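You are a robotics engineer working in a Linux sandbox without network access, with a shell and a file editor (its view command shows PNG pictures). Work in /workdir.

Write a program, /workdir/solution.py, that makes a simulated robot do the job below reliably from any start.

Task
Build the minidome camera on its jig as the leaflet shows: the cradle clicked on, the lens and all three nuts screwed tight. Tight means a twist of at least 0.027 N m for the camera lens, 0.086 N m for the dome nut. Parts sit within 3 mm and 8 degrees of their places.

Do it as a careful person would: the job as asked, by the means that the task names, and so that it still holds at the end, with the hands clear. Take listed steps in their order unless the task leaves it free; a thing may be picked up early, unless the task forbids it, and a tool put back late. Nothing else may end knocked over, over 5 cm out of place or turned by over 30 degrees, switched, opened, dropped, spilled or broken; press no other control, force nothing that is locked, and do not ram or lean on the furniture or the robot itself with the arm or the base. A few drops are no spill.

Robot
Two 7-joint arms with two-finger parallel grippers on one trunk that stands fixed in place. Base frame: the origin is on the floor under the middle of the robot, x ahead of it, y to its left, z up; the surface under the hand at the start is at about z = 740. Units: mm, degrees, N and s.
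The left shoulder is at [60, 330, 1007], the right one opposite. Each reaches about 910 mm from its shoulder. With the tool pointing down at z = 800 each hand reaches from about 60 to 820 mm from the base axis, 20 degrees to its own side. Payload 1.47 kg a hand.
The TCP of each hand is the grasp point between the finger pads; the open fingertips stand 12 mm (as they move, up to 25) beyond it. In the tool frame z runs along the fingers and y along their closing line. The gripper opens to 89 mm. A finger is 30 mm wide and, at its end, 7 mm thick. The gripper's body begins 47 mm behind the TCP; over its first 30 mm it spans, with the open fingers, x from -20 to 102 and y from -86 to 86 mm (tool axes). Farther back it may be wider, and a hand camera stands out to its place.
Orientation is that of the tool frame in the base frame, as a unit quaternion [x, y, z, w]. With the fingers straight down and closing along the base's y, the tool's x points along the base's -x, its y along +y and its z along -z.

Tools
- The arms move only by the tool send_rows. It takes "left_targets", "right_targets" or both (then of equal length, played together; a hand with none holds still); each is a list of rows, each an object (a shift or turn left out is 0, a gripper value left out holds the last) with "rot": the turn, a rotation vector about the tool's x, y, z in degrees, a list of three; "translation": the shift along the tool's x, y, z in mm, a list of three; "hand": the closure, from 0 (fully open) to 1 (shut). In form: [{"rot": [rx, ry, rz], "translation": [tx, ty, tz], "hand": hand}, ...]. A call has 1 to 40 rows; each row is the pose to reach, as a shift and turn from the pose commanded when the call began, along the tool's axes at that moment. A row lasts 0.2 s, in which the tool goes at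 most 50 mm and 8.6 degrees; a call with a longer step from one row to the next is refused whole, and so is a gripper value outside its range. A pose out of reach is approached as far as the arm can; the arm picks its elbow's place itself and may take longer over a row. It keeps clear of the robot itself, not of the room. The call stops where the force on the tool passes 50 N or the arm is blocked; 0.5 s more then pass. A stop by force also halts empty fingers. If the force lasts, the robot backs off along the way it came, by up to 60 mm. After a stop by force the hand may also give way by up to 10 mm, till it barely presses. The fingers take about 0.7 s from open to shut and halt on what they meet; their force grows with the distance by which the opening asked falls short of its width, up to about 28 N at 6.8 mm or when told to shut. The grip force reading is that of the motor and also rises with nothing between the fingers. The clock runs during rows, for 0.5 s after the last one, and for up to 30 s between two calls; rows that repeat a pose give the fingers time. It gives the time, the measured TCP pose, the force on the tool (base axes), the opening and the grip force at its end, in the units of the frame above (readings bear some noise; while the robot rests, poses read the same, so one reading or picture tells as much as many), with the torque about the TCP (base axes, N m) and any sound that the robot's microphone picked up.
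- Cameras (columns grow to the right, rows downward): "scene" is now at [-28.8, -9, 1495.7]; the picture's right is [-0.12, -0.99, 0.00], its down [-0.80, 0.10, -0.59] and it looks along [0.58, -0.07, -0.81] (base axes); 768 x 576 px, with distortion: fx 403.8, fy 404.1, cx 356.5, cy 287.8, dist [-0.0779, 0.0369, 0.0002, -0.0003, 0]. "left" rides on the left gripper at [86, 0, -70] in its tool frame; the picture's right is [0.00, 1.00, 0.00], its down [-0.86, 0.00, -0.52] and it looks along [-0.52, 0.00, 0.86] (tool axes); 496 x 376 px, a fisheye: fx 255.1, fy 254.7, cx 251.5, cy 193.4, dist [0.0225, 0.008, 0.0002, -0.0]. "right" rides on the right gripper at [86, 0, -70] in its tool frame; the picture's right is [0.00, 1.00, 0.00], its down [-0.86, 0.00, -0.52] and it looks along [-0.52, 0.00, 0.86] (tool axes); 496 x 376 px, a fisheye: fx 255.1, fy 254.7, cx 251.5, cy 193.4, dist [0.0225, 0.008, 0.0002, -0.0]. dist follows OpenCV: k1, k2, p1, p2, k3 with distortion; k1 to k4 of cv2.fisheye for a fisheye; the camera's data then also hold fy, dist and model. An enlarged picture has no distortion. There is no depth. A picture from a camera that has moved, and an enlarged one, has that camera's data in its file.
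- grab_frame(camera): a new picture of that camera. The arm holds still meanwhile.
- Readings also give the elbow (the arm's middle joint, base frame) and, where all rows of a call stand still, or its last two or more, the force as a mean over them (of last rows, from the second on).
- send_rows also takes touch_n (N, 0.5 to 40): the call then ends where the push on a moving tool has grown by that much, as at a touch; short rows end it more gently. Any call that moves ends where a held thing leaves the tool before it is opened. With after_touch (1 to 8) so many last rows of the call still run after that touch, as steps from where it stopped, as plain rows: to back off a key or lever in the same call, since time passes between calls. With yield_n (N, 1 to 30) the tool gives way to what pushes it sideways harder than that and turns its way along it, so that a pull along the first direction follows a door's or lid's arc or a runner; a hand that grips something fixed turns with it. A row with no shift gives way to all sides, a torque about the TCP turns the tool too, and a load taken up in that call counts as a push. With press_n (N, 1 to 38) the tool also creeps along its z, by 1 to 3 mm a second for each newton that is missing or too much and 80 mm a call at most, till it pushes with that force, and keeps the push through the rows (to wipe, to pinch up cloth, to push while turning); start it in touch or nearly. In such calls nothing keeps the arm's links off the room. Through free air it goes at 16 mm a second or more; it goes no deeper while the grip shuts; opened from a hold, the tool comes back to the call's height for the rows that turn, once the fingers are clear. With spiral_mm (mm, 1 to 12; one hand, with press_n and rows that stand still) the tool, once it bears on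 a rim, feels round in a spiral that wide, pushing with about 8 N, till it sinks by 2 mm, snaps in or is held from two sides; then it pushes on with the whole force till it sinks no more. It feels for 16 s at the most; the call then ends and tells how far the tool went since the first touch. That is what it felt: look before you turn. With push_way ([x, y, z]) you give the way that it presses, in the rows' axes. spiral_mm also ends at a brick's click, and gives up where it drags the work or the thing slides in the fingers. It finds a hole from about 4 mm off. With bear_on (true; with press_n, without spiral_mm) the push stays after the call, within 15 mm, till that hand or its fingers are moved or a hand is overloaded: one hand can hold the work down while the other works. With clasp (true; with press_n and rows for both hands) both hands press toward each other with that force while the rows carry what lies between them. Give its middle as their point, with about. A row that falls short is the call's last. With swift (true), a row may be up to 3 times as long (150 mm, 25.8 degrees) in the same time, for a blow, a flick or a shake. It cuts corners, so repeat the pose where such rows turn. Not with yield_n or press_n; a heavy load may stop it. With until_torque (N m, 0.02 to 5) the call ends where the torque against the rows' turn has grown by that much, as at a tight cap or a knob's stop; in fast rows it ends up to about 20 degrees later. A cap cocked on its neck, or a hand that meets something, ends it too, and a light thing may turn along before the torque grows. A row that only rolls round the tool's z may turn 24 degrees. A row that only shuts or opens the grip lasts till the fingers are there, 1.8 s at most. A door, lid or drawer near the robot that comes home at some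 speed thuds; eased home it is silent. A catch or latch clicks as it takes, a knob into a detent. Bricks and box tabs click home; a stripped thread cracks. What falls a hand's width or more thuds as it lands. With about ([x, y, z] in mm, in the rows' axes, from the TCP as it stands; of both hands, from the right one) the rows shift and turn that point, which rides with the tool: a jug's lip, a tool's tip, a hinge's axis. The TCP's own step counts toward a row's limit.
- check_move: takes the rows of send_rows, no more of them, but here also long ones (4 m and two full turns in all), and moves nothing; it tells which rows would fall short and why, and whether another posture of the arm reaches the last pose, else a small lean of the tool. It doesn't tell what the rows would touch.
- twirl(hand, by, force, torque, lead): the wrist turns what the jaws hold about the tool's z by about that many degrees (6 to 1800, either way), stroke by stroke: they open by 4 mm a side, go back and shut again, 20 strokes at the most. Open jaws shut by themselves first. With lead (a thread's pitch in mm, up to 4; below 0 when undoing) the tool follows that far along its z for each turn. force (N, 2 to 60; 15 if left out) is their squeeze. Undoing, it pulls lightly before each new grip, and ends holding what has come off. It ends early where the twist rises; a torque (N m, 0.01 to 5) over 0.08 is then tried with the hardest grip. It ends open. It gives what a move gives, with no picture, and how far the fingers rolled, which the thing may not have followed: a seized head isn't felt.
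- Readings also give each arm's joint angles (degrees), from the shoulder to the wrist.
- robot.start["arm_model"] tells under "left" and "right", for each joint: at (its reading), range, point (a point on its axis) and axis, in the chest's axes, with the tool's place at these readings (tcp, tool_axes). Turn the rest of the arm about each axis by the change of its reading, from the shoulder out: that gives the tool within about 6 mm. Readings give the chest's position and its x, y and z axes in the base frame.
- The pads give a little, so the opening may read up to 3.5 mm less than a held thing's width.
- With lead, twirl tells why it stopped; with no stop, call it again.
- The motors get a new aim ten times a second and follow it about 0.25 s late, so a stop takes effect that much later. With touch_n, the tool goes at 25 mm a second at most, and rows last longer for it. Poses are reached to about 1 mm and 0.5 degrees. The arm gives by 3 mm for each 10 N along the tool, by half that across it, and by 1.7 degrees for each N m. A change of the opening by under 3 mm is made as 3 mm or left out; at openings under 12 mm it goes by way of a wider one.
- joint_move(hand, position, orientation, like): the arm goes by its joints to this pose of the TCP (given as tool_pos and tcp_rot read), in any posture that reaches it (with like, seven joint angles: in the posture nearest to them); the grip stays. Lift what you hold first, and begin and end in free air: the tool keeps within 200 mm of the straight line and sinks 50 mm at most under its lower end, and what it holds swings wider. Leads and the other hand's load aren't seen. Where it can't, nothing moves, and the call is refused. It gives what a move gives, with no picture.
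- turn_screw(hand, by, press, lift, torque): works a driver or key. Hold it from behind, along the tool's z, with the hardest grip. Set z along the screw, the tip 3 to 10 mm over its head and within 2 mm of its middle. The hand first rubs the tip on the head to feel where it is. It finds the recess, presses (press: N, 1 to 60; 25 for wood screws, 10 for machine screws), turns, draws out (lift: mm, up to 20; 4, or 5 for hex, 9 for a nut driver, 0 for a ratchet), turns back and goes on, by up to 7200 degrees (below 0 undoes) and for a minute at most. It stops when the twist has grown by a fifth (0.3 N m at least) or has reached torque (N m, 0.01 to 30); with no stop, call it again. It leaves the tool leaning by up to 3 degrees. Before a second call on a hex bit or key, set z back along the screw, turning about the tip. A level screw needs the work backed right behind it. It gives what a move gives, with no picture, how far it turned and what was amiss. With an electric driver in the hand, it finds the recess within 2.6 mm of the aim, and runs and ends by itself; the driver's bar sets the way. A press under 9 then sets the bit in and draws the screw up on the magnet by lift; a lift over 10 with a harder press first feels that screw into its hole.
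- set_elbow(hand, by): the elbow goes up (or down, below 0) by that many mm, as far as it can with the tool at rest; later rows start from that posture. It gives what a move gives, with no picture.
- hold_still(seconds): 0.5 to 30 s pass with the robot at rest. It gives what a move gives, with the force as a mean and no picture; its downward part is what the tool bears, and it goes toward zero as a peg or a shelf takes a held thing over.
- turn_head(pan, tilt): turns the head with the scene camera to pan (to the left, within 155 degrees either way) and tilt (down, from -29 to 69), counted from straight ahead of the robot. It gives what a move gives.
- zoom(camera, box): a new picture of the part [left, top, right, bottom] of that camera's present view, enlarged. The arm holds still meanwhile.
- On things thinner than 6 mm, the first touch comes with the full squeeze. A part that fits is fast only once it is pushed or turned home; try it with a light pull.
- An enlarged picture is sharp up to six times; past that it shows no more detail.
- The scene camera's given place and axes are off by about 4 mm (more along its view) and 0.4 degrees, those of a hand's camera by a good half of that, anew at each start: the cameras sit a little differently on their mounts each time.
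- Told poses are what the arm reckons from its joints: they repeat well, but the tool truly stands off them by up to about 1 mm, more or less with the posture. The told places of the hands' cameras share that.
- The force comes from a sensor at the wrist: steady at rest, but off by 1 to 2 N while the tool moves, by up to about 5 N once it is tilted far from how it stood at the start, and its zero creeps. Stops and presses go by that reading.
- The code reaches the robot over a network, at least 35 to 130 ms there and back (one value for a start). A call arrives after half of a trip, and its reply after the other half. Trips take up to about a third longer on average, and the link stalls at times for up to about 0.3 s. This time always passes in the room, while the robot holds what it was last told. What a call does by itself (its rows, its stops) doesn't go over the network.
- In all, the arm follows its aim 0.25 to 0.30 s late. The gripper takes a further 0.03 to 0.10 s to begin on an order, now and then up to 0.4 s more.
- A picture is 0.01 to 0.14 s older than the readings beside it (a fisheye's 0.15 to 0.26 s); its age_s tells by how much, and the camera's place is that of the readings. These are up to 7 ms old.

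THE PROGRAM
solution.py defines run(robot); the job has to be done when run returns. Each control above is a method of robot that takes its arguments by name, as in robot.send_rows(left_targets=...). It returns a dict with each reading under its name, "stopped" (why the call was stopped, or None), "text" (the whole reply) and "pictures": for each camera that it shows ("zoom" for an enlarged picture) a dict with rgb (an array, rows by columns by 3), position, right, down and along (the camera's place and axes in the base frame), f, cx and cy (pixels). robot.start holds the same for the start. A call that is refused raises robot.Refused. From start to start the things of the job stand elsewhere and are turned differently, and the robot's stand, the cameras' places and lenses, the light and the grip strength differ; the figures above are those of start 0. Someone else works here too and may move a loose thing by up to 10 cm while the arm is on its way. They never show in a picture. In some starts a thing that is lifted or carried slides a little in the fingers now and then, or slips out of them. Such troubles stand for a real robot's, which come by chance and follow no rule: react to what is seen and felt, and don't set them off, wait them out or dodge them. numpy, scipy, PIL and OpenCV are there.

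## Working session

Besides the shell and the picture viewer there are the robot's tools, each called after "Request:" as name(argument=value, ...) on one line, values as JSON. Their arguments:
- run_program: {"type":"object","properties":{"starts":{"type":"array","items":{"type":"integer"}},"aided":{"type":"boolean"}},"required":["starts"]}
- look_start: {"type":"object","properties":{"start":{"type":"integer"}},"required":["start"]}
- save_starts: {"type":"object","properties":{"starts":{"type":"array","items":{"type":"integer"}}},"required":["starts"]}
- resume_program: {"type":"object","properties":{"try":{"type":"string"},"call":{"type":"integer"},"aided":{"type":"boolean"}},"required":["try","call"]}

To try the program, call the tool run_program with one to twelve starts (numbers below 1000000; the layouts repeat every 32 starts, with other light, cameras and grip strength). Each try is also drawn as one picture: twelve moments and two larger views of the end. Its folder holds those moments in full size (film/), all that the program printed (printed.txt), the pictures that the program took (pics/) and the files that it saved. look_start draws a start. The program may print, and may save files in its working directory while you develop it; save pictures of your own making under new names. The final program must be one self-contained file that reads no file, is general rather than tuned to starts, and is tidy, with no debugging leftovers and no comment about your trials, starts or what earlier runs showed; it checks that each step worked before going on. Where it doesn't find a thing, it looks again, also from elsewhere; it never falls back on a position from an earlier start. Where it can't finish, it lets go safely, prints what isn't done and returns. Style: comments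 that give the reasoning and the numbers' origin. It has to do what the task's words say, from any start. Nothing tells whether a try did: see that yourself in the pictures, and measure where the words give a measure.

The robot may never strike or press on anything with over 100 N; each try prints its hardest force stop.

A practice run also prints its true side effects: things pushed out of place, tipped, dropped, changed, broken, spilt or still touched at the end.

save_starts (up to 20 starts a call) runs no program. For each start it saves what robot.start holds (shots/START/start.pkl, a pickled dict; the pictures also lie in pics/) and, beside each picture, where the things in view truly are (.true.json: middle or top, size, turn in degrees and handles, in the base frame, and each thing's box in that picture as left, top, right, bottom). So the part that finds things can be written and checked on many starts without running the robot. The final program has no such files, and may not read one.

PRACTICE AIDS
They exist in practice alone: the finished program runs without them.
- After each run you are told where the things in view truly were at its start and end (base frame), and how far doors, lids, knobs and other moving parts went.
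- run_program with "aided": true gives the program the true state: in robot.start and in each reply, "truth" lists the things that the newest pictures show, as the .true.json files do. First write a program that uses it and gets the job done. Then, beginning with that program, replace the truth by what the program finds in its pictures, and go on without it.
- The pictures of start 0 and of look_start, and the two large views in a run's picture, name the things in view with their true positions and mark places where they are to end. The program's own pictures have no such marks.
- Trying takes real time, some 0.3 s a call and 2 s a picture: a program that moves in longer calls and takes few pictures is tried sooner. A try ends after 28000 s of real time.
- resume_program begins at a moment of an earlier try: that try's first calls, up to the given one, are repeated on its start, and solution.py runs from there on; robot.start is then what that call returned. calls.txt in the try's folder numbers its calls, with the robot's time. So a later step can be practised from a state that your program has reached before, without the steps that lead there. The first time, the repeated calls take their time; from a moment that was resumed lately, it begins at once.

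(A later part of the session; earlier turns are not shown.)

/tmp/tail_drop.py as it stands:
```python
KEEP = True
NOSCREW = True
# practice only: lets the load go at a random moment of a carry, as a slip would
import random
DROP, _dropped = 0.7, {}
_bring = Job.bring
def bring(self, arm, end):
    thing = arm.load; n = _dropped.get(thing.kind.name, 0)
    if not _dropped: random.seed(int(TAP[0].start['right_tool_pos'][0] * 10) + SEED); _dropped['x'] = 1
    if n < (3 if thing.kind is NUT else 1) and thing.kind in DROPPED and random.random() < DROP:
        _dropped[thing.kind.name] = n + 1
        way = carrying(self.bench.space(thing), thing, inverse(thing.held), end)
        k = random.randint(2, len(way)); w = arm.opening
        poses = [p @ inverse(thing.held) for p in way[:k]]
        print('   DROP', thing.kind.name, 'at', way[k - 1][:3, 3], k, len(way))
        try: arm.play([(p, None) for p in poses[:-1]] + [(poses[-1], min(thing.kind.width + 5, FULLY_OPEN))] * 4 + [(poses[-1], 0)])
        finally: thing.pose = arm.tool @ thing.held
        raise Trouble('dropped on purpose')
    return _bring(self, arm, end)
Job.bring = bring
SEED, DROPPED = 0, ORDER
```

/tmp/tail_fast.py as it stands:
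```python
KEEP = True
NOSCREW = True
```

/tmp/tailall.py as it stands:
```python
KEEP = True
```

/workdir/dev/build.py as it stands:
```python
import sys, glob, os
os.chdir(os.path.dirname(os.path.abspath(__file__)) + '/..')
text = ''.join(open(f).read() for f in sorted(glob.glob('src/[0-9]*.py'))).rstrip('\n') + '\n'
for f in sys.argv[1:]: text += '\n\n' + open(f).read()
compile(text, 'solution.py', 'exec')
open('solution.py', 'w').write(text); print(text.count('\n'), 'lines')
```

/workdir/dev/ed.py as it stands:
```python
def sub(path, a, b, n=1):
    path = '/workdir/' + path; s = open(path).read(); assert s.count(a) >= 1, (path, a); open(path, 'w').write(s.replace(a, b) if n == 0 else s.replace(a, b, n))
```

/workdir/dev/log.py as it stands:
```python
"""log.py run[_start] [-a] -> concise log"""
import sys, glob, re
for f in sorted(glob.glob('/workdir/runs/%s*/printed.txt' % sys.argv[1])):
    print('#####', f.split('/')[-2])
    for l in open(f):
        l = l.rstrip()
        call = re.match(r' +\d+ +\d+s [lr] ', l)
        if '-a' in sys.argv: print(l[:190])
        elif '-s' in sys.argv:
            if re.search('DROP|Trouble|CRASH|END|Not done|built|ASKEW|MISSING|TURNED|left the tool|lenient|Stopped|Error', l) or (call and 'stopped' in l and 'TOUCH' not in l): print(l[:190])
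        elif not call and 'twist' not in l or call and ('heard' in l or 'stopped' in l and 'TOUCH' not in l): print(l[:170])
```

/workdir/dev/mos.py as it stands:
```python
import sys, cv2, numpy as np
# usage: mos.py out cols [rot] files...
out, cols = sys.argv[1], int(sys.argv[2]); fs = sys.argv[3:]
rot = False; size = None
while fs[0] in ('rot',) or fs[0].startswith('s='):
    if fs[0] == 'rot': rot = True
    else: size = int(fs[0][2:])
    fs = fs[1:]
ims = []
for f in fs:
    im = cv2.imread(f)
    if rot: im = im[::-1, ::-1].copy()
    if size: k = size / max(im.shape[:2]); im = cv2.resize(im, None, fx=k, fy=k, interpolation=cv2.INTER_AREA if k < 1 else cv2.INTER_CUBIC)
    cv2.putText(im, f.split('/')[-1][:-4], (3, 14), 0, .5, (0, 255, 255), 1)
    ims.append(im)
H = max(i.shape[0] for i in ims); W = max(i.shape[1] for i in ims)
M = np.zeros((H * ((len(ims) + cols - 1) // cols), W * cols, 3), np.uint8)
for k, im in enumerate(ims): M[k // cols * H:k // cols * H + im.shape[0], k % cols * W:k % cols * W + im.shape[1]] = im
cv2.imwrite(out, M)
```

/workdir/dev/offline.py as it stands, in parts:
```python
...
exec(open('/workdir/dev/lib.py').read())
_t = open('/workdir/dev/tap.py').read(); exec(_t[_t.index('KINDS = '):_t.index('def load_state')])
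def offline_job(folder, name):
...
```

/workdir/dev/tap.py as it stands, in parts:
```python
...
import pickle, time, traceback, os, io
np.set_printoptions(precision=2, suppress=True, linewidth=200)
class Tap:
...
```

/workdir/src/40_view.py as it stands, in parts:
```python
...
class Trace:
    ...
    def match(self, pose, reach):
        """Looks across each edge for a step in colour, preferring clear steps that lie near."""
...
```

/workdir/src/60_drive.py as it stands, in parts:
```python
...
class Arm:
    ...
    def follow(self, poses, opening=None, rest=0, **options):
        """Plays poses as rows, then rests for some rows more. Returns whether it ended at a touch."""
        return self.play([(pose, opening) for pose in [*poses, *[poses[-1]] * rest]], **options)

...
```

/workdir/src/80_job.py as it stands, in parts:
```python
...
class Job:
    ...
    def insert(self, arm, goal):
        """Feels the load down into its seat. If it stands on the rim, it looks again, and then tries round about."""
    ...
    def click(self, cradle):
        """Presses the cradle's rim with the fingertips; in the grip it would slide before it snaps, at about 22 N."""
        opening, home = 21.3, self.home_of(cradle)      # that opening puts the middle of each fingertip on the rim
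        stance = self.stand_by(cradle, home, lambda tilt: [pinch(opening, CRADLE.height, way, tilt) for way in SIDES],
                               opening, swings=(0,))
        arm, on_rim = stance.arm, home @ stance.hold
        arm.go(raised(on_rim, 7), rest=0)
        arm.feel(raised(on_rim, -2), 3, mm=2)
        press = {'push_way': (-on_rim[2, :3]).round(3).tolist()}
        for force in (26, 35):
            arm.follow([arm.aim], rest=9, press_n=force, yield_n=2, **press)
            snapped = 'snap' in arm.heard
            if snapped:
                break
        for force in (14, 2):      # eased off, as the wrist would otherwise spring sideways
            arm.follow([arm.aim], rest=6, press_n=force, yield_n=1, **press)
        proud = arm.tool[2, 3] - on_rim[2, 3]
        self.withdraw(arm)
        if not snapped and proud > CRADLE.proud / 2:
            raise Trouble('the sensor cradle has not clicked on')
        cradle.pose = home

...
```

```bash
cd /workdir; python3 - <<'E'
import sys; sys.path.insert(0,'dev')
from ed import sub
sub('dev/tap.py','np.set_printoptions','''import builtins, re
_log = open('log.txt', 'w')
def print(*a):
    builtins.print(*a, file=_log, flush=True); line = ' '.join(map(str, a))
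    if re.match('Trouble|CRASH|END|Not done|The camera|Stopped|   DROP', line): builtins.print(line.replace('; the commanded pose is now the measured one', '')[:900 if 'CRASH' in line else 110])
np.set_printoptions''')
sub('dev/log.py',"    for l in open(f):","    import os\n    for l in open(f.replace('printed', 'log') if os.path.exists(f.replace('printed', 'log')) else f):")
sub('dev/log.py','TURNED|','')
E
python3 dev/log.py 040 -s | cut -c1-150 | awk '!/stopped in row 4/ || c++<3' | head -50; grep -n -A12 "== click" runs/040_start2/printed.txt | cut -c1-200 | tail -7; for s in 1 3 4 6 7; do echo "## $s"; sed -n '/== mount nut/,$p' runs/040_start$s/printed.txt | grep -E "nut held|closed|lowered|nut set" | cut -c1-100; done
```

```text
##### 040_start1
The camera is built.
END t 515 real 663
##### 040_start2
      see 59 ring held ok ASKEW 1.3 [647.95 -38.43 781.3 ] moved [-0.25  0.35  0.42  0.  ] | L 0.77 z+2.0 F 0.91 z+0.8 l1.4 | 0.1s
  122   188s r 7 rows {'press_n': 2, 'yield_n': 1, 'push_way': [0.0, -0.0, 1.0]} -> [647.4, -40.4, 810.3] F[0.4, -0.3, 0.6] Tz-0.010 w20.9/0 stopped i
Trouble: stopped in row 5 (right hand): the held thing left the tool; the commanded pose is now the measured one
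  134   207s r 7 rows {'press_n': 2, 'yield_n': 1, 'push_way': [0.0, -0.0, 1.0]} -> [647.7, -41.4, 810.1] F[0.1, -0.3, 1.2] Tz0.000 w20.9/0 stopped in
Trouble: stopped in row 3 (right hand): the held thing left the tool; the commanded pose is now the measured one
  146   228s r 7 rows {'press_n': 2, 'yield_n': 1, 'push_way': [0.0, -0.0, 1.0]} -> [648.4, -40.8, 810.1] F[0.8, -0.1, 0.8] Tz0.000 w20.9/0 stopped in
Trouble: stopped in row 4 (right hand): the held thing left the tool; the commanded pose is now the measured one
  157   247s r 7 rows {'press_n': 2, 'yield_n': 1, 'push_way': [0.0, -0.0, 1.0]} -> [646.7, -41.0, 810.3] F[0.8, -0.2, 1.2] Tz-0.010 w20.9/0 stopped i
Trouble: stopped in row 6 (right hand): the held thing left the tool; the commanded pose is now the measured one
  169   267s r 7 rows {'press_n': 2, 'yield_n': 1, 'push_way': [0.0, -0.0, 1.0]} -> [647.3, -41.2, 810.0] F[1.1, -0.3, 0.6] Tz-0.010 w20.9/0 stopped i
Trouble: stopped in row 4 (right hand): the held thing left the tool; the commanded pose is now the measured one
  181   291s r 7 rows {'press_n': 2, 'yield_n': 1, 'push_way': [0.0, -0.0, 1.0]} -> [647.1, -41.1, 810.1] F[1.1, -0.3, 0.7] Tz-0.010 w20.9/0 stopped i
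Trouble: stopped in row 5 (right hand): the held thing left the tool; the commanded pose is now the measured one
  193   311s r 7 rows {'press_n': 2, 'yield_n': 1, 'push_way': [0.0, -0.0, 1.0]} -> [647.4, -40.4, 810.1] F[1.1, -0.3, 1.1] Tz-0.010 w21.1/0 stopped i
Trouble: stopped in row 4 (right hand): the held thing left the tool; the commanded pose is now the measured one
  205   331s r 7 rows {'press_n': 2, 'yield_n': 1, 'push_way': [0.0, -0.0, 1.0]} -> [647.0, -40.4, 810.0] F[1.4, -0.6, 0.6] Tz-0.010 w21.1/0 stopped i
Trouble: stopped in row 5 (right hand): the held thing left the tool; the commanded pose is now the measured one
  217   349s r 7 rows {'press_n': 2, 'yield_n': 1, 'push_way': [0.0, -0.0, 1.0]} -> [647.1, -40.1, 810.3] F[0.7, -0.1, 1.1] Tz0.000 w21.1/0 stopped in
  229   369s r 7 rows {'press_n': 2, 'yield_n': 1, 'push_way': [0.0, -0.0, 1.0]} -> [647.5, -40.4, 810.2] F[1.0, -0.3, 1.4] Tz-0.010 w21.1/0 stopped i
Trouble: stopped in row 3 (right hand): the held thing left the tool; the commanded pose is now the measured one
  241   391s r 7 rows {'press_n': 2, 'yield_n': 1, 'push_way': [0.0, -0.0, 1.0]} -> [646.7, -39.4, 810.3] F[1.4, -0.5, 0.9] Tz-0.010 w21.1/0 stopped i
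  252   411s r 7 rows {'press_n': 2, 'yield_n': 1, 'push_way': [0.0, -0.0, 1.0]} -> [647.1, -40.0, 810.2] F[1.2, 0.0, 1.0] Tz-0.010 w21.1/0 stopped in
  264   430s r 7 rows {'press_n': 2, 'yield_n': 1, 'push_way': [0.0, -0.0, 1.0]} -> [646.4, -40.8, 810.2] F[1.3, -0.3, 0.8] Tz-0.010 w21.1/0 stopped i
  276   455s r 7 rows {'press_n': 2, 'yield_n': 1, 'push_way': [0.0, -0.0, 1.0]} -> [646.7, -40.7, 810.3] F[0.7, -0.6, 1.2] Tz-0.010 w21.1/0 stopped i
Trouble: stopped in row 6 (right hand): the held thing left the tool; the commanded pose is now the measured one
  288   475s r 7 rows {'press_n': 2, 'yield_n': 1, 'push_way': [0.0, -0.0, 1.0]} -> [647.9, -39.5, 810.3] F[1.0, -0.4, 1.3] Tz0.000 w21.1/0 stopped in
  300   496s r 7 rows {'press_n': 2, 'yield_n': 1, 'push_way': [0.0, -0.0, 1.0]} -> [646.8, -40.3, 810.1] F[0.8, -0.4, 0.6] Tz-0.010 w21.1/0 stopped i
Stopped: no further way to try
Not done: the sensor cradle, the sensor block, the camera lens, the infrared ring, the lens hood, the dome cover, the dome nut, the dome nut, the dome
END t 501 real 631
##### 040_start3
      see 62 ring held ok ASKEW 4.9 [ 644.07 -141.3   781.39] moved [-4.84 -1.48  0.3   0.  ] | L 0.51 z+0.4 F 0.58 z-1.8 l1.9 S 0.83 z+1.1 l4.9 | 0.5
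   94   140s r 3 rows  -> [650.2, -140.2, 805.8] F[0.3, -0.1, 0.1] Tz0.000 w0.0/22 stopped in row 3 (right hand): the held thing left the tool; the co
Trouble: stopped in row 3 (right hand): the held thing left the tool; the commanded pose is now the measured one
   stock cover(738,-346) ir(568,-348) nut(524,-178) nut(642,-344) nut(427,-385) cradle(635,92) block(497,242) hood(489,-486) lens(559,-488) MISSING wa
      see 110 board loose ok ASKEW 0.9 [ 648.57 -139.32  762.95] moved [  0.3    0.91 -11.74   0.32] | L 0.49 z-3.9 F 0.54 z-0.9 l3.0 S 0.84 z-11.7 l1
      see 147 block held ok ASKEW 3.7 [ 647.49 -139.58  795.09] moved [-1.53  0.16 -3.51 -0.33] | L 0.52 z-1.2 F 0.63 z-2.3 l3.6 S 0.63 z-2.3 l3.6 | 0
  292   420s r 14 rows  -> [689.8, -235.7, 854.9] F[0.4, -0.5, 0.2] Tz0.000 w0.0/21 stopped in row 7 (right hand): the held thing left the tool; the c
Trouble: stopped in row 7 (right hand): the held thing left the tool; the commanded pose is now the measured one
The camera is built.
END t 561 real 723
##### 040_start4
   94   142s l 14 rows  -> [667.8, 75.3, 800.4] F[0.7, -0.5, -0.2] Tz-0.020 w0.0/22 stopped in row 6 (left hand): the held thing left the tool; the co
Trouble: stopped in row 6 (left hand): the held thing left the tool; the commanded pose is now the measured one
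      see 127 cradle loose MISSING [499.49 120.42 740.  ] moved [0. 0. 0. 0.] | L 0.10 z+1.2 F 0.11 z+1.3 l0.5 S 0.13 z+13.0 l5.0 S 0.13 z+19.5 l22.2 
Trouble: the sensor cradle is not where it was
135-  118   180s r 6 rows {'touch_n': 3} -> [649.5, -39.7, 811.3] F[0.7, -0.2, 0.7] Tz-0.010 w21.1/0 stopped in row 5 (right hand): TOUCH
136-  119   182s r 3 rows {'touch_n': 3} -> [649.6, -39.6, 811.3] F[0.6, -0.2, 0.7] Tz-0.020 w21.1/0 stopped in row 3 (right hand): TOUCH
137-  120   184s r 10 rows {'press_n': 26, 'yield_n': 2, 'push_way': [0.0, -0.0, 1.0]} -> [649.2, -38.9, 809.5] F[-1.5, -1.4, 26.3] Tz0.000 w22.4/3  heard=snap
138-  121   186s r 7 rows {'press_n': 14, 'yield_n': 1, 'push_way': [0.0, -0.0, 1.0]} -> [649.1, -39.3, 809.7] F[0.7, 0.2, 15.0] Tz-0.020 w21.6/1 
139-  122   188s r 7 rows {'press_n': 2, 'yield_n': 1, 'push_way': [0.0, -0.0, 1.0]} -> [647.4, -40.4, 810.3] F[0.4, -0.3, 0.6] Tz-0.010 w20.9/0 stopped in row 5 (right hand): the held thing left the 
140-Trouble: stopped in row 5 (right hand): the held thing left the tool; the commanded pose is now the measured one
141-  123   189s r 1 rows hand 0.70  -> [647.4, -40.4, 810.2] F[0.5, -0.1, 0.1] Tz-0.010 w26.7/0 
## 1
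      see 313 nut held ok [702.41 -38.48 797.3 ] moved [0.31 0.01 0.   0.  ] | L 0.88 z+0.7 F 0.90 z
      sight 313 closed [647.94 -38.84 752.  ] moved [ 0.29 -0.32 -0.09] rise 1.16 sup 0.64
      lowered to 4.5
      see 320 nut set ok [701.63 -38.78 778.4 ] moved [-0.32 -0.01  0.    0.  ] | L 0.90 z+0.5 F 0.8
      see 331 nut held ok [620.58   7.53 796.9 ] moved [ 0.04 -0.06  0.    0.  ] | L 0.87 z+0.8 F 0.
      sight 331 closed [649.59 -40.01 752.  ] moved [ 1.65 -1.17 -0.34] rise 0.68 sup 0.49
      lowered to 4.4
      see 338 nut set ok [622.1   7.2 778.4] moved [-0.71  0.31  0.    0.  ] | L 0.83 z+0.8 F 0.81 z
      see 350 nut held ok [622.61 -86.89 798.  ] moved [-0.01 -0.14  0.    0.  ] | L 0.81 z+0.8 F 0.
      sight 350 closed [648.84 -39.81 752.  ] moved [-0.75  0.19  0.01] rise 3.09 sup 0.56
      lowered to 4.5
      see 357 nut set ok [620.81 -85.94 778.4 ] moved [-0.82  0.51  0.    0.  ] | L 0.87 z+0.7 F 0.8
## 3
      see 332 nut held ok [ 702.01 -139.16  797.7 ] moved [-0.36  0.01  0.    0.  ] | L 0.74 z+0.7 F
      sight 332 closed [ 648.15 -139.64  752.  ] moved [-0.13 -0.47  0.49] rise 0.26 sup 0.51
      lowered to 4.5
      see 339 nut set ok [ 702.1  -139.28  778.4 ] moved [-0.05  0.23  0.    0.  ] | L 0.87 z+0.8 F 
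      see 350 nut held ok [621.26 -92.78 797.1 ] moved [ 0.02 -0.02  0.    0.  ] | L 0.74 z+0.1 F 0.
      sight 350 closed [ 649.04 -138.66  752.  ] moved [0.89 0.98 0.21] rise 0.75 sup 0.55
      lowered to 4.9
      see 357 nut set ok [621.88 -91.79 778.4 ] moved [0.13 0.27 0.   0.  ] | L 0.84 z+0.6 F 0.84 z+
      see 368 nut held ok [ 622.91 -185.85  797.7 ] moved [-0.06 -0.17  0.    0.  ] | L 0.82 z+0.2 F
      sight 368 closed [ 649.11 -139.54  752.  ] moved [ 0.07 -0.89  0.08] rise 1.06 sup 0.50
      lowered to 8.2
      see 373 nut held ok [ 623.04 -185.93  797.9 ] moved [-0.    0.02  0.    0.  ] | L 0.80 z+0.2 F
      sight 373 closed [ 649.33 -139.22  752.  ] moved [0.22 0.33 0.1 ] rise 0.76 sup 0.54
      lowered to 8.4
      lowered to 9.4
      lowered to 8.4
      lowered to 4.8
      see 392 nut set ok [ 621.61 -186.13  778.4 ] moved [-0.15  0.09  0.    0.  ] | L 0.71 z+0.5 F 
## 4
      see 372 nut held ok ASKEW 3.2 [701.3  -39.13 794.45] moved [-0.4  -0.76 -2.65  0.  ] | L 0.64 
      sight 372 closed [647.91 -38.23 752.  ] moved [0.36 0.37 0.01] rise -0.15 sup 0.45
      lowered to 3.8
      see 379 nut set ok [701.47 -38.05 778.4 ] moved [-0.43 -0.11  0.    0.  ] | L 0.86 z+0.6 F 0.8
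      see 390 nut held ok [620.09   8.03 796.9 ] moved [ 0.03 -0.12  0.    0.  ] | L 0.87 z+0.5 F 0.
      sight 390 closed [647.98 -36.68 752.  ] moved [ 0.08  1.56 -0.17] rise 0.82 sup 0.44
      lowered to 4.6
      see 397 nut set ok [620.83   9.94 778.4 ] moved [-0.04 -0.09  0.    0.  ] | L 0.91 z+0.5 F 0.8
      see 408 nut held ok [620.81 -82.94 797.4 ] moved [0.14 0.12 0.   0.  ] | L 0.88 z+0.7 F 0.88 z
      sight 408 closed [647.51 -38.32 752.  ] moved [-0.47 -1.64 -0.42] rise 1.10 sup 0.51
      lowered to 4.7
      see 415 nut set ok [619.74 -85.45 778.4 ] moved [-0.54 -0.5   0.    0.  ] | L 0.80 z+0.6 F 0.7
## 6
      see 297 nut held ok [701.89 -39.45 797.3 ] moved [-0.04 -0.05  0.    0.  ] | L 0.92 z+0.5 F 0.
      sight 297 closed [647.41 -38.85 752.  ] moved [ 0.05  0.03 -0.44] rise 0.70 sup 0.48
      lowered to 4.7
      see 304 nut set ok [700.91 -39.22 778.4 ] moved [-0.49  0.32  0.    0.  ] | L 0.86 z+0.7 F 0.8
      see 315 nut held ok [621.09   7.75 797.7 ] moved [ 0.08 -0.12  0.    0.  ] | L 0.92 z+0.6 F 0.
      sight 315 closed [649.01 -41.05 752.  ] moved [ 1.6  -2.2  -0.01] rise 0.53 sup 0.31
      lowered to 4.9
      see 324 nut set ok [621.37   7.46 778.4 ] moved [ 0.36 -0.8   0.    0.  ] | L 0.80 z+0.9 F 0.7
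      see 335 nut held ok [619.65 -85.48 797.4 ] moved [-0.17 -0.3   0.    0.  ] | L 0.87 z+0.7 F 0.
      sight 335 closed [648.09 -38.69 752.  ] moved [0.68 0.17 0.85] rise 1.42 sup 0.59
      lowered to 7.7
      see 340 nut held ok [621.1  -85.76 797.7 ] moved [-0.05 -0.08  0.    0.  ] | L 0.76 z+0.8 F 0.
      sight 340 closed [648.2  -38.59 752.  ] moved [0.11 0.1  0.1 ] rise 1.31 sup 0.59
      lowered to 7.3
      lowered to 9.2
      lowered to 8.2
      lowered to 4.4
      see 359 nut set ok [620.06 -85.55 778.4 ] moved [-0.31 -0.09  0.    0.  ] | L 0.85 z+0.6 F 0.8
## 7
      see 307 nut held ok [701.07 -40.65 797.2 ] moved [-0.08 -0.08  0.    0.  ] | L 0.76 z+0.5 F 0.
      sight 307 closed [648.13 -40.35 752.  ] moved [ 0.62 -0.02 -0.09] rise 0.10 sup 0.49
      lowered to 4.6
      see 315 nut set ok [701.57 -40.39 778.4 ] moved [-0.56  0.17  0.    0.  ] | L 0.80 z+0.1 F 0.7
      see 326 nut held ok [621.03   5.77 797.3 ] moved [ 0.08 -0.38  0.    0.  ] | L 0.92 z-0.3 F 0.
      sight 326 closed [648.82 -40.4  752.  ] moved [ 0.69 -0.05 -0.15] rise 0.35 sup 0.63
      lowered to 4.8
      see 333 nut set ok [621.6    7.44 778.4 ] moved [-0.51  0.91  0.    0.  ] | L 0.89 z+0.7 F 0.8
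      see 345 nut held ok [621.41 -86.64 797.1 ] moved [ 0.08 -0.07  0.    0.  ] | L 0.79 z+0.0 F 0.
      sight 345 closed [648.96 -40.75 752.  ] moved [ 0.15 -0.35  0.11] rise 0.54 sup 0.51
      lowered to 4.5
      see 352 nut set ok [620.68 -86.99 778.4 ] moved [-1.07  0.41  0.    0.  ] | L 0.81 z-0.1 F 0.8
```

```bash
cd /workdir; cat dev/ov.py; python3 dev/mos.py pics/a.png 3 s=520 runs/040_start3/o368.jpg runs/040_start6/o335.jpg runs/040_start1/o350.jpg runs/040_start6/o315.jpg runs/040_start4/o372.jpg runs/040_start7/o326.jpg
```

```text
"""ov.py run cols n n n ... -> pics/a.png (overlays of those calls)"""
import sys, cv2, numpy as np, glob
run = glob.glob('/workdir/runs/%s*' % sys.argv[1])[0]; cols = int(sys.argv[2])
ims = [cv2.imread('%s/o%03d.jpg' % (run, int(n))) for n in sys.argv[3:]]
ims = [i for i in ims if i is not None]
M = np.zeros((496 * ((len(ims) + cols - 1) // cols), 496 * cols, 3), np.uint8)
for k, im in enumerate(ims): M[k // cols * 496:k // cols * 496 + 496, k % cols * 496:k % cols * 496 + 496] = im
if cols > 3: M = cv2.resize(M, None, fx=3.1 / cols, fy=3.1 / cols, interpolation=cv2.INTER_AREA)
cv2.imwrite('/workdir/pics/a.png', M)
```

View /workdir/pics/a.png

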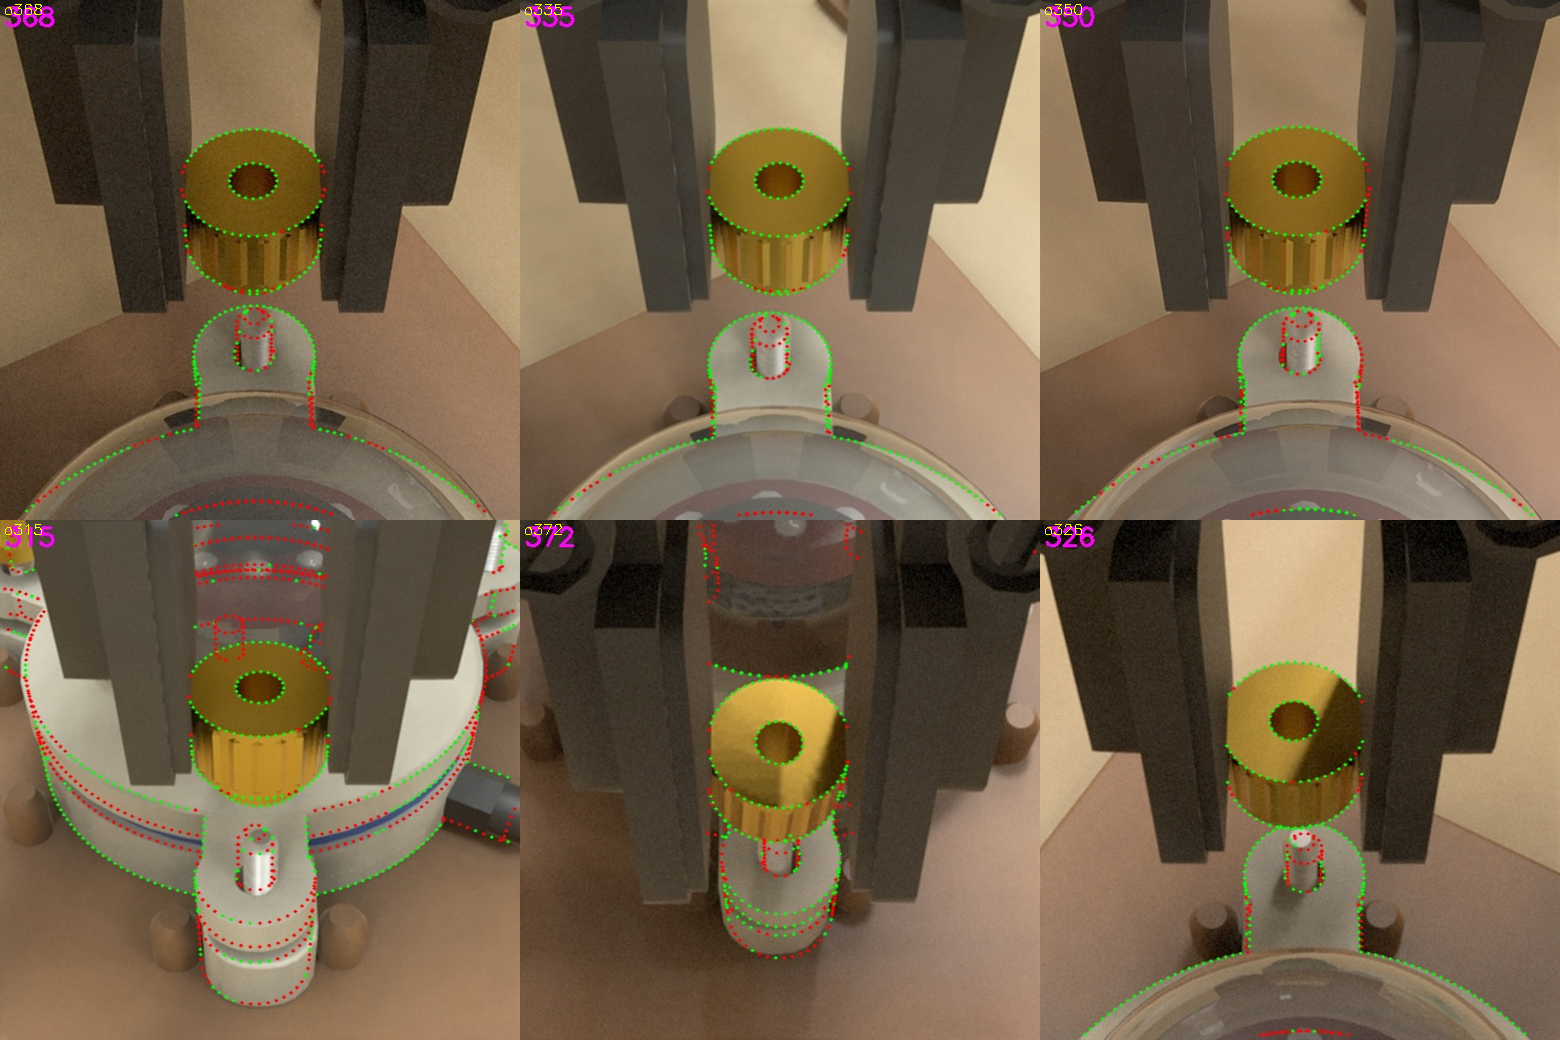

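```bash
cd /workdir; python3 - <<'E'
import sys; sys.path.insert(0,'dev')
from ed import sub
sub('src/80_job.py','''        for force in (14, 2):      # eased off, as the wrist would otherwise spring sideways
            arm.follow([arm.aim], rest=6, press_n=force, yield_n=1, **press)
''','''        for force in (14, 2):      # eased off, as the wrist would otherwise spring sideways
            with contextlib.suppress(Trouble):      # fingers that come off the rim may report a lost load
                arm.follow([arm.aim], rest=6, press_n=force, yield_n=1, **press)
''')
E
python3 dev/build.py dev/tap.py /tmp/tailall.py
```

```text
2126 lines
```

Request:
run_program(starts=[6,2])

```text
start 6: the program ran to its end; ended at 1046 s after 664 calls; force stops 0; side effects: none; picture: runs/041_start6/film.png
truly, at the start (base frame, mm): dome base middle [560.0, 166.0, 756.0], turned -116.0 degrees; blue sealing ring middle [748.0, 151.0, 754.0], turned -90.0 degrees; camera board middle [498.0, 400.0, 746.0], turned 37.0 degrees; sensor block middle [346.0, 238.0, 750.0], turned -8.0 degrees; infrared ring middle [428.0, -38.0, 744.0], turned -78.0 degrees; lens hood middle [740.0, -408.0, 745.0], turned -11.0 degrees; dome cover middle [711.0, -201.0, 768.0], turned 166.0 degrees; sensor cradle middle [766.0, -62.0, 749.0], turned 95.0 degrees; camera lens middle [575.0, -239.0, 749.0], turned 60.0 degrees; dome nut middle [771.0, -323.0, 747.0], turned -145.0 degrees; dome nut middle [538.0, -298.0, 747.0], turned -86.0 degrees; dome nut middle [588.0, -428.0, 747.0], turned -105.0 degrees; yellow network plug middle [661.0, 426.0, 746.0], turned -90.0 degrees; green power plug middle [660.0, 491.0, 746.0], turned -90.0 degrees; green power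 lead middle [579.0, 569.0, 743.0]; leaflet middle [949.0, -40.0, 873.0], turned -91.0 degrees
truly, at the end (base frame, mm): dome base middle [650.0, -39.0, 768.0], turned -91.0 degrees; blue sealing ring middle [647.0, -38.0, 766.0], turned -92.0 degrees; camera board middle [647.0, -38.0, 770.0], turned -91.0 degrees; sensor block middle [647.0, -38.0, 788.0], turned -91.0 degrees; infrared ring middle [647.0, -38.0, 797.0], turned -91.0 degrees; lens hood middle [646.0, -39.0, 807.0], turned -14.0 degrees; dome cover middle [643.0, -47.0, 795.0], turned 149.0 degrees; sensor cradle middle [647.0, -38.0, 776.0], turned 89.0 degrees; camera lens middle [647.0, -38.0, 803.0], turned 74.0 degrees; dome nut middle [702.0, -39.0, 781.0], turned 77.0 degrees; dome nut middle [622.0, 8.0, 781.0], turned 157.0 degrees; dome nut middle [620.0, -85.0, 781.0], turned -165.0 degrees
The camera is built.
END t 1046 real 1592

start 2: the program ran to its end; ended at 1062 s after 650 calls; force stops 0; side effects: none; picture: runs/041_start2/film.png
truly, at the start (base frame, mm): dome base middle [613.0, 140.0, 756.0], turned -105.0 degrees; blue sealing ring middle [748.0, 151.0, 754.0], turned -90.0 degrees; camera board middle [649.0, 291.0, 746.0], turned -125.0 degrees; sensor block middle [410.0, -2.0, 750.0], turned 89.0 degrees; infrared ring middle [484.0, -208.0, 744.0], turned -78.0 degrees; lens hood middle [459.0, -21.0, 745.0], turned -96.0 degrees; dome cover middle [735.0, -265.0, 768.0], turned 50.0 degrees; sensor cradle middle [777.0, 10.0, 749.0], turned 45.0 degrees; camera lens middle [510.0, 138.0, 749.0], turned -172.0 degrees; dome nut middle [501.0, -130.0, 747.0], turned -13.0 degrees; dome nut middle [764.0, -47.0, 747.0], turned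 -26.0 degrees; dome nut middle [537.0, -248.0, 747.0], turned 145.0 degrees
truly, at the end (base frame, mm): dome base middle [650.0, -39.0, 768.0], turned -91.0 degrees; blue sealing ring middle [648.0, -40.0, 766.0], turned -90.0 degrees; camera board middle [648.0, -40.0, 770.0], turned -91.0 degrees; sensor block middle [648.0, -40.0, 788.0], turned 88.0 degrees; infrared ring middle [648.0, -40.0, 797.0], turned -59.0 degrees; lens hood middle [648.0, -40.0, 807.0], turned -109.0 degrees; dome cover middle [643.0, -29.0, 795.0], turned 29.0 degrees; sensor cradle middle [648.0, -40.0, 776.0], turned -1.0 degrees; camera lens middle [648.0, -40.0, 803.0], turned 171.0 degrees; dome nut middle [622.0, 8.0, 781.0], turned 12.0 degrees; dome nut middle [621.0, -86.0, 781.0], turned -56.0 degrees; dome nut middle [702.0, -40.0, 781.0], turned 10.0 degrees
The camera is built.
END t 1062 real 1612
```

```bash
cd /workdir; cat > dev/tw.sh <<'E'
for r in "$@"; do echo "#### $r"; grep -E "== screw|twist|heard" runs/$r/log.txt | awk '/== screw/{printf "\n%s %s: ", $3,$4} /twist/{printf "%d ", $2*1000} /heard/{printf "[%s]", $NF}' | awk '/lens/{n=NF; printf "lens ..."; for(i=n-7;i<=n;i++) printf " %s",$i; print " (" n ")"; next} !/False/{print}'; done
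E
bash dev/tw.sh 041_start6 041_start2
```

```text
#### 041_start6
[heard=snap]
lens ... 20 30 40 40 50 50 170 0 (61)
nut True: -7 4 -25 14 2 3 -8 2 -14 36 2 2 5 34 56 67 23 -13 3 4 91 41 82 84 51 86 66 -7 5 80 70 73 44 9 102 65 4 13 61 121 42 10 103 73 11 125 105 82 1 3 2 161 3 
nut True: -3 27 6 8 -7 -13 55 6 70 89 102 1 -5 81 144 -3 
nut True: 0 -13 -15 1 22 -16 2 38 53 97 71 -40 43 7 1 120 90 47 35 9 114 126 111 73 90 66 21 64 121 92 122 69 70 59 -6 1 30 109 130 108 88 89 56 44 4 27 85 132 146 -12 
nut True: 3 -7 91 25 135 131 139 98 79 6 
nut True: -15 52 63 33 87 141 -1 
nut True: 1 -12 9 112 102 -5 2 38 -29 143 0 
nut True: 3 -11 132 153 4 
nut True: 6 63 36 142 85 87 64 -30 -23 57 94 181 12 
nut True: 1 66 99 8 105 64 24 75 113 6 3 70 19 120 87 69 16 35 168 6 
#### 041_start2
[heard=snap]
lens ... 9 19 29 29 30 49 109 0 (62)
nut True: -4 -14 -21 -17 -9 -13 -23 -30 4 -9 -2 -15 -11 13 -10 -11 -4 9 67 -8 -21 63 94 135 -11 
nut True: 0 17 -1 22 73 -3 -1 38 33 43 97 118 125 108 116 -3 -1 74 35 14 58 82 166 -2 
nut True: -8 -11 -9 26 32 1 -9 30 92 59 109 98 85 65 23 36 -1 3 95 46 46 61 94 87 80 17 115 135 95 71 0 
nut True: -2 106 107 49 17 173 11 
nut True: 1 85 48 104 86 25 84 90 90 -1 -2 37 129 94 75 98 63 47 0 77 115 96 149 0 
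nut True: 0 40 38 97 56 87 119 10 3 59 44 97 88 19 99 98 48 -31 141 100 11 
nut True: 7 97 109 17 159 10 
nut True: 0 18 -3 110 110 81 7 -1 -21 103 67 -21 111 76 45 -12 137 119 98 98 9 
nut True: 4 72 79 19 100 7 94 0 2 72 62 72 19 121 76 98 36 29 106 137 9 
```

```bash
cd /workdir
cp /tmp/tail_drop.py /tmp/tail_fast.py /tmp/tail_topple.py dev/; python3 dev/build.py dev/tap.py dev/tail_drop.py
```

```text
2146 lines
```

Request:
run_program(starts=[41,43,47,32])

```text
start 41: the program ran to its end; ended at 651 s after 469 calls; force stops 0; side effects: none; picture: runs/042_start41/film.png
truly, at the start (base frame, mm): dome base middle [433.0, 50.0, 756.0], turned 47.0 degrees; blue sealing ring middle [748.0, 151.0, 754.0], turned -90.0 degrees; camera board middle [638.0, 239.0, 746.0], turned 103.0 degrees; sensor block middle [572.0, 186.0, 750.0], turned -63.0 degrees; infrared ring middle [608.0, -360.0, 744.0], turned -81.0 degrees; lens hood middle [801.0, -297.0, 745.0], turned -92.0 degrees; dome cover middle [719.0, -185.0, 768.0], turned 17.0 degrees; sensor cradle middle [567.0, 289.0, 749.0], turned 131.0 degrees; camera lens middle [681.0, -287.0, 749.0], turned -120.0 degrees; dome nut middle [615.0, -276.0, 747.0], turned -51.0 degrees; dome nut middle [773.0, -74.0, 747.0], turned 107.0 degrees; dome nut middle [585.0, -196.0, 747.0], turned 45.0 degrees; yellow network plug middle [661.0, 426.0, 746.0], turned -90.0 degrees
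truly, at the end (base frame, mm): dome base middle [650.0, -39.0, 768.0], turned -90.0 degrees; blue sealing ring middle [685.0, 41.0, 754.0], turned -98.0 degrees; camera board middle [638.0, 239.0, 746.0], turned 103.0 degrees; sensor block middle [572.0, 186.0, 750.0], turned -63.0 degrees; infrared ring middle [608.0, -360.0, 744.0], turned -81.0 degrees; lens hood middle [801.0, -297.0, 745.0], turned -92.0 degrees; dome cover middle [719.0, -185.0, 768.0], turned 17.0 degrees; sensor cradle middle [567.0, 289.0, 749.0], turned 131.0 degrees; camera lens middle [681.0, -287.0, 749.0], turned -120.0 degrees; dome nut middle [615.0, -276.0, 747.0], turned -51.0 degrees; dome nut middle [773.0, -74.0, 747.0], turned 107.0 degrees; dome nut middle [585.0, -196.0, 747.0], turned 45.0 degrees
   DROP dome base at [529.46   9.3  773.  ] 10 21
Trouble: dropped on purpose
   DROP sealing ring at [676.    15.46 797.  ] 6 9
Trouble: dropped on purpose
Trouble: stopped in row 3 (left hand): the held thing left the tool
Trouble: the fingers met something at the sealing ring
Trouble: the fingers met something at the sealing ring
Trouble: the fingers met something at the sealing ring
Trouble: the fingers met something at the sealing ring
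Trouble: the fingers met something at the sealing ring
Trouble: the fingers met something at the sealing ring
Trouble: the fingers met something at the sealing ring
Trouble: the fingers met something at the sealing ring
Trouble: the fingers met something at the sealing ring
Trouble: the fingers met something at the sealing ring
Trouble: the fingers met something at the sealing ring
Trouble: the fingers met something at the sealing ring
Trouble: the fingers met something at the sealing ring
Trouble: the fingers met something at the sealing ring
Stopped: no further way to try
Not done: the sealing ring, the camera board, the sensor cradle, the sensor block, the camera lens, the infrar
END t 650 real 793

start 43: the program ran to its end; ended at 657 s after 540 calls; force stops 0; side effects: none; picture: runs/042_start43/film.png
truly, at the start (base frame, mm): dome base middle [459.0, 137.0, 756.0], turned -157.0 degrees; blue sealing ring middle [748.0, 151.0, 754.0], turned -90.0 degrees; camera board middle [364.0, 342.0, 746.0], turned 88.0 degrees; sensor block middle [645.0, 305.0, 750.0], turned 51.0 degrees; infrared ring middle [502.0, 10.0, 744.0], turned 55.0 degrees; lens hood middle [568.0, -304.0, 745.0], turned -144.0 degrees; dome cover middle [739.0, -225.0, 768.0], turned 98.0 degrees; sensor cradle middle [661.0, 95.0, 749.0], turned -92.0 degrees; camera lens middle [796.0, -25.0, 749.0], turned -89.0 degrees; dome nut middle [444.0, -6.0, 747.0], turned 9.0 degrees; dome nut middle [590.0, -167.0, 747.0], turned -111.0 degrees; dome nut middle [521.0, -216.0, 747.0], turned -82.0 degrees
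truly, at the end (base frame, mm): dome base middle [650.0, -39.0, 768.0], turned -90.0 degrees; blue sealing ring middle [647.0, -39.0, 766.0], turned -89.0 degrees; camera board middle [647.0, -40.0, 770.0], turned -89.0 degrees; sensor block middle [647.0, -40.0, 788.0], turned 1.0 degrees; infrared ring middle [502.0, 10.0, 744.0], turned 55.0 degrees; lens hood middle [568.0, -304.0, 745.0], turned -144.0 degrees; dome cover middle [739.0, -225.0, 768.0], turned 98.0 degrees; sensor cradle middle [647.0, -40.0, 776.0], turned -89.0 degrees; camera lens middle [801.0, -4.0, 748.0], turned -5.0 degrees; dome nut middle [444.0, -6.0, 747.0], turned 9.0 degrees; dome nut middle [590.0, -167.0, 747.0], turned -111.0 degrees; dome nut middle [521.0, -216.0, 747.0], turned -82.0 degrees
   DROP camera board at [437.3 242.7 765. ] 8 26
Trouble: dropped on purpose
   DROP sensor block at [645.79 201.36 765.  ] 5 13
Trouble: dropped on purpose
Trouble: stopped in row 6 (left hand): the held thing left the tool
Trouble: the sensor block is not where it was
   DROP camera lens at [772.73 -50.89 765.  ] 3 9
Trouble: dropped on purpose
Trouble: no way to take the camera lens
Trouble: no way to take the camera lens
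Trouble: no way to take the camera lens
Trouble: no way to take the camera lens
Trouble: no way to take the camera lens
Trouble: no way to take the camera lens
Trouble: no way to take the camera lens
Trouble: no way to take the camera lens
Trouble: no way to take the camera lens
Trouble: no way to take the camera lens
Trouble: no way to take the camera lens
Trouble: no way to take the camera lens
Trouble: no way to take the camera lens
Trouble: no way to take the camera lens
Trouble: no way to take the camera lens
Stopped: no further way to try
Not done: the camera lens, the infrared ring, the lens hood, the dome cover, the dome nut, the dome nut, the d
END t 657 real 894

start 47: the program ran to its end; ended at 1605 s after 1326 calls; force stops 0; side effects: none; picture: runs/042_start47/film.png
truly, at the start (base frame, mm): dome base middle [409.0, -13.0, 756.0], turned -54.0 degrees; blue sealing ring middle [748.0, 151.0, 754.0], turned -90.0 degrees; camera board middle [625.0, 176.0, 746.0], turned -74.0 degrees; sensor block middle [391.0, 184.0, 750.0], turned -137.0 degrees; infrared ring middle [383.0, -158.0, 744.0], turned -162.0 degrees; lens hood middle [713.0, -337.0, 745.0], turned -11.0 degrees; dome cover middle [707.0, -202.0, 768.0], turned -42.0 degrees; sensor cradle middle [498.0, 140.0, 749.0], turned 20.0 degrees; camera lens middle [610.0, -304.0, 749.0], turned -178.0 degrees; dome nut middle [473.0, -206.0, 747.0], turned 77.0 degrees; dome nut middle [549.0, -257.0, 747.0], turned 126.0 degrees; dome nut middle [797.0, 34.0, 747.0], turned -136.0 degrees; yellow network plug middle [661.0, 426.0, 746.0], turned -90.0 degrees
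truly, at the end (base frame, mm): dome base middle [650.0, -39.0, 768.0], turned -90.0 degrees; blue sealing ring middle [649.0, -39.0, 766.0], turned -99.0 degrees; camera board middle [648.0, -38.0, 770.0], turned -92.0 degrees; sensor block middle [649.0, -38.0, 788.0], turned 177.0 degrees; infrared ring middle [649.0, -39.0, 797.0], turned -180.0 degrees; lens hood middle [649.0, -38.0, 807.0], turned 19.0 degrees; dome cover middle [643.0, -29.0, 796.0], turned 30.0 degrees; sensor cradle middle [648.0, -38.0, 776.0], turned -2.0 degrees; camera lens middle [649.0, -38.0, 803.0], turned -153.0 degrees; dome nut middle [622.0, 8.0, 781.0], turned 164.0 degrees; dome nut middle [702.0, -39.0, 786.0], turned 176.0 degrees; dome nut middle [510.0, 63.0, 747.0], turned -177.0 degrees
   DROP dome base at [476.02 -21.48 765.  ] 4 10
Trouble: dropped on purpose
   DROP sealing ring at [662.1  -11.07 797.  ] 7 9
Trouble: dropped on purpose
   DROP camera board at [644.72  -7.48 797.  ] 8 10
Trouble: dropped on purpose
   DROP sensor cradle at [561.04  63.58 765.  ] 5 10
Trouble: dropped on purpose
   DROP sensor block at [544.26  50.47 765.  ] 8 13
Trouble: dropped on purpose
   DROP infrared ring at [ 441.13 -132.38  765.  ] 4 12
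Trouble: dropped on purpose
   DROP dome nut at [ 574.05 -131.92  781.  ] 6 13
Trouble: dropped on purpose
   DROP dome nut at [649.19 -77.52 837.  ] 13 20
Trouble: dropped on purpose
   DROP dome nut at [709.58  21.72 781.  ] 5 10
Trouble: dropped on purpose
Trouble: the dome nut is not where it was
Trouble: the dome nut is not where it was
Trouble: the fingers met something at the dome nut
Trouble: the fingers met something at the dome nut
Trouble: the fingers met something at the dome nut
Trouble: the fingers met something at the dome nut
Trouble: the fingers met something at the dome nut
Trouble: the dome nut does not go in
Trouble: the dome nut does not go in
Trouble: the dome nut does not go in
Trouble: the dome nut does not go in
Trouble: the dome nut does not go in
Trouble: the dome nut does not go in
Trouble: the dome nut does not go in
Trouble: the dome nut does not go in
Stopped: no further way to try
Not done: the dome nut, the dome nut, tightening the nuts
END t 1605 real 2530

start 32: the program ran to its end; ended at 6481 s after 5498 calls; force stops 0; side effects: none; picture: runs/042_start32/film.png
truly, at the start (base frame, mm): dome base middle [450.0, -53.0, 756.0], turned 93.0 degrees; blue sealing ring middle [748.0, 151.0, 754.0], turned -90.0 degrees; camera board middle [607.0, 177.0, 746.0], turned -30.0 degrees; sensor block middle [340.0, 188.0, 750.0], turned 99.0 degrees; infrared ring middle [361.0, -315.0, 744.0], turned -104.0 degrees; lens hood middle [840.0, -314.0, 745.0], turned -23.0 degrees; dome cover middle [746.0, -187.0, 768.0], turned -73.0 degrees; sensor cradle middle [541.0, 70.0, 749.0], turned 94.0 degrees; camera lens middle [558.0, -299.0, 749.0], turned 53.0 degrees; dome nut middle [711.0, -382.0,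 747.0], turned -92.0 degrees; dome nut middle [666.0, -344.0, 747.0], turned -66.0 degrees; dome nut middle [577.0, -159.0, 747.0], turned 57.0 degrees; drying sachet carton middle [878.0, -414.0, 757.0], turned -152.0 degrees
truly, at the end (base frame, mm): dome base middle [651.0, -39.0, 768.0], turned -90.0 degrees; blue sealing ring middle [649.0, -40.0, 766.0], turned -90.0 degrees; camera board middle [649.0, -39.0, 770.0], turned -91.0 degrees; sensor block middle [649.0, -39.0, 788.0], turned -1.0 degrees; infrared ring middle [650.0, -38.0, 797.0], turned -88.0 degrees; lens hood middle [649.0, -39.0, 807.0], turned 11.0 degrees; dome cover middle [660.0, -40.0, 796.0], turned -90.0 degrees; sensor cradle middle [649.0, -39.0, 776.0], turned 89.0 degrees; camera lens middle [649.0, -39.0, 803.0], turned 82.0 degrees; dome nut middle [622.0, 8.0, 786.0], turned -95.0 degrees; dome nut middle [660.0, -220.0, 748.0], turned 90.0 degrees; dome nut middle [703.0, -40.0, 786.0], turned 32.0 degrees
   DROP dome base at [563.53 -44.56 781.  ] 15 26
Trouble: stopped in row 6 (right hand): the held thing left the tool
   DROP camera board at [642.43 -12.22 797.  ] 9 11
Trouble: dropped on purpose
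   DROP sensor cradle at [625.73 -16.8  797.  ] 6 8
Trouble: dropped on purpose
   DROP sensor block at [368.29 167.51 765.  ] 3 14
Trouble: dropped on purpose
   DROP lens hood at [ 713.88 -271.24  765.  ] 6 10
Trouble: dropped on purpose
   DROP dome nut at [ 703.81 -107.45  781.  ] 10 13
Trouble: dropped on purpose
   DROP dome nut at [ 705.78 -139.19  765.  ] 2 15
Trouble: dropped on purpose
   DROP dome nut at [702.13 -38.96 797.5 ] 15 15
Trouble: dropped on purpose
Trouble: the dome nut is not where it was
Trouble: stopped in row 16 (right hand): the held thing left the tool
Trouble: no way to take the dome nut
Trouble: the dome nut does not get to its place
Trouble: the dome nut does not get to its place
Trouble: the dome nut does not get to its place
Trouble: the dome nut does not get to its place
Trouble: the dome nut does not get to its place
Trouble: the dome nut does not get to its place
Trouble: the dome nut does not get to its place
Trouble: the dome nut does not get to its place
Trouble: the dome nut does not get to its place
Trouble: the dome nut does not get to its place
Trouble: the dome nut does not get to its place
Trouble: the dome nut does not get to its place
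Trouble: the dome nut does not get to its place
Trouble: the dome nut does not get to its place
Trouble: the dome nut does not get to its place
Trouble: the dome nut does not get to its place
Stopped: no further way to try
Not done: the dome nut, tightening the nuts
END t 6481 real 7352
```

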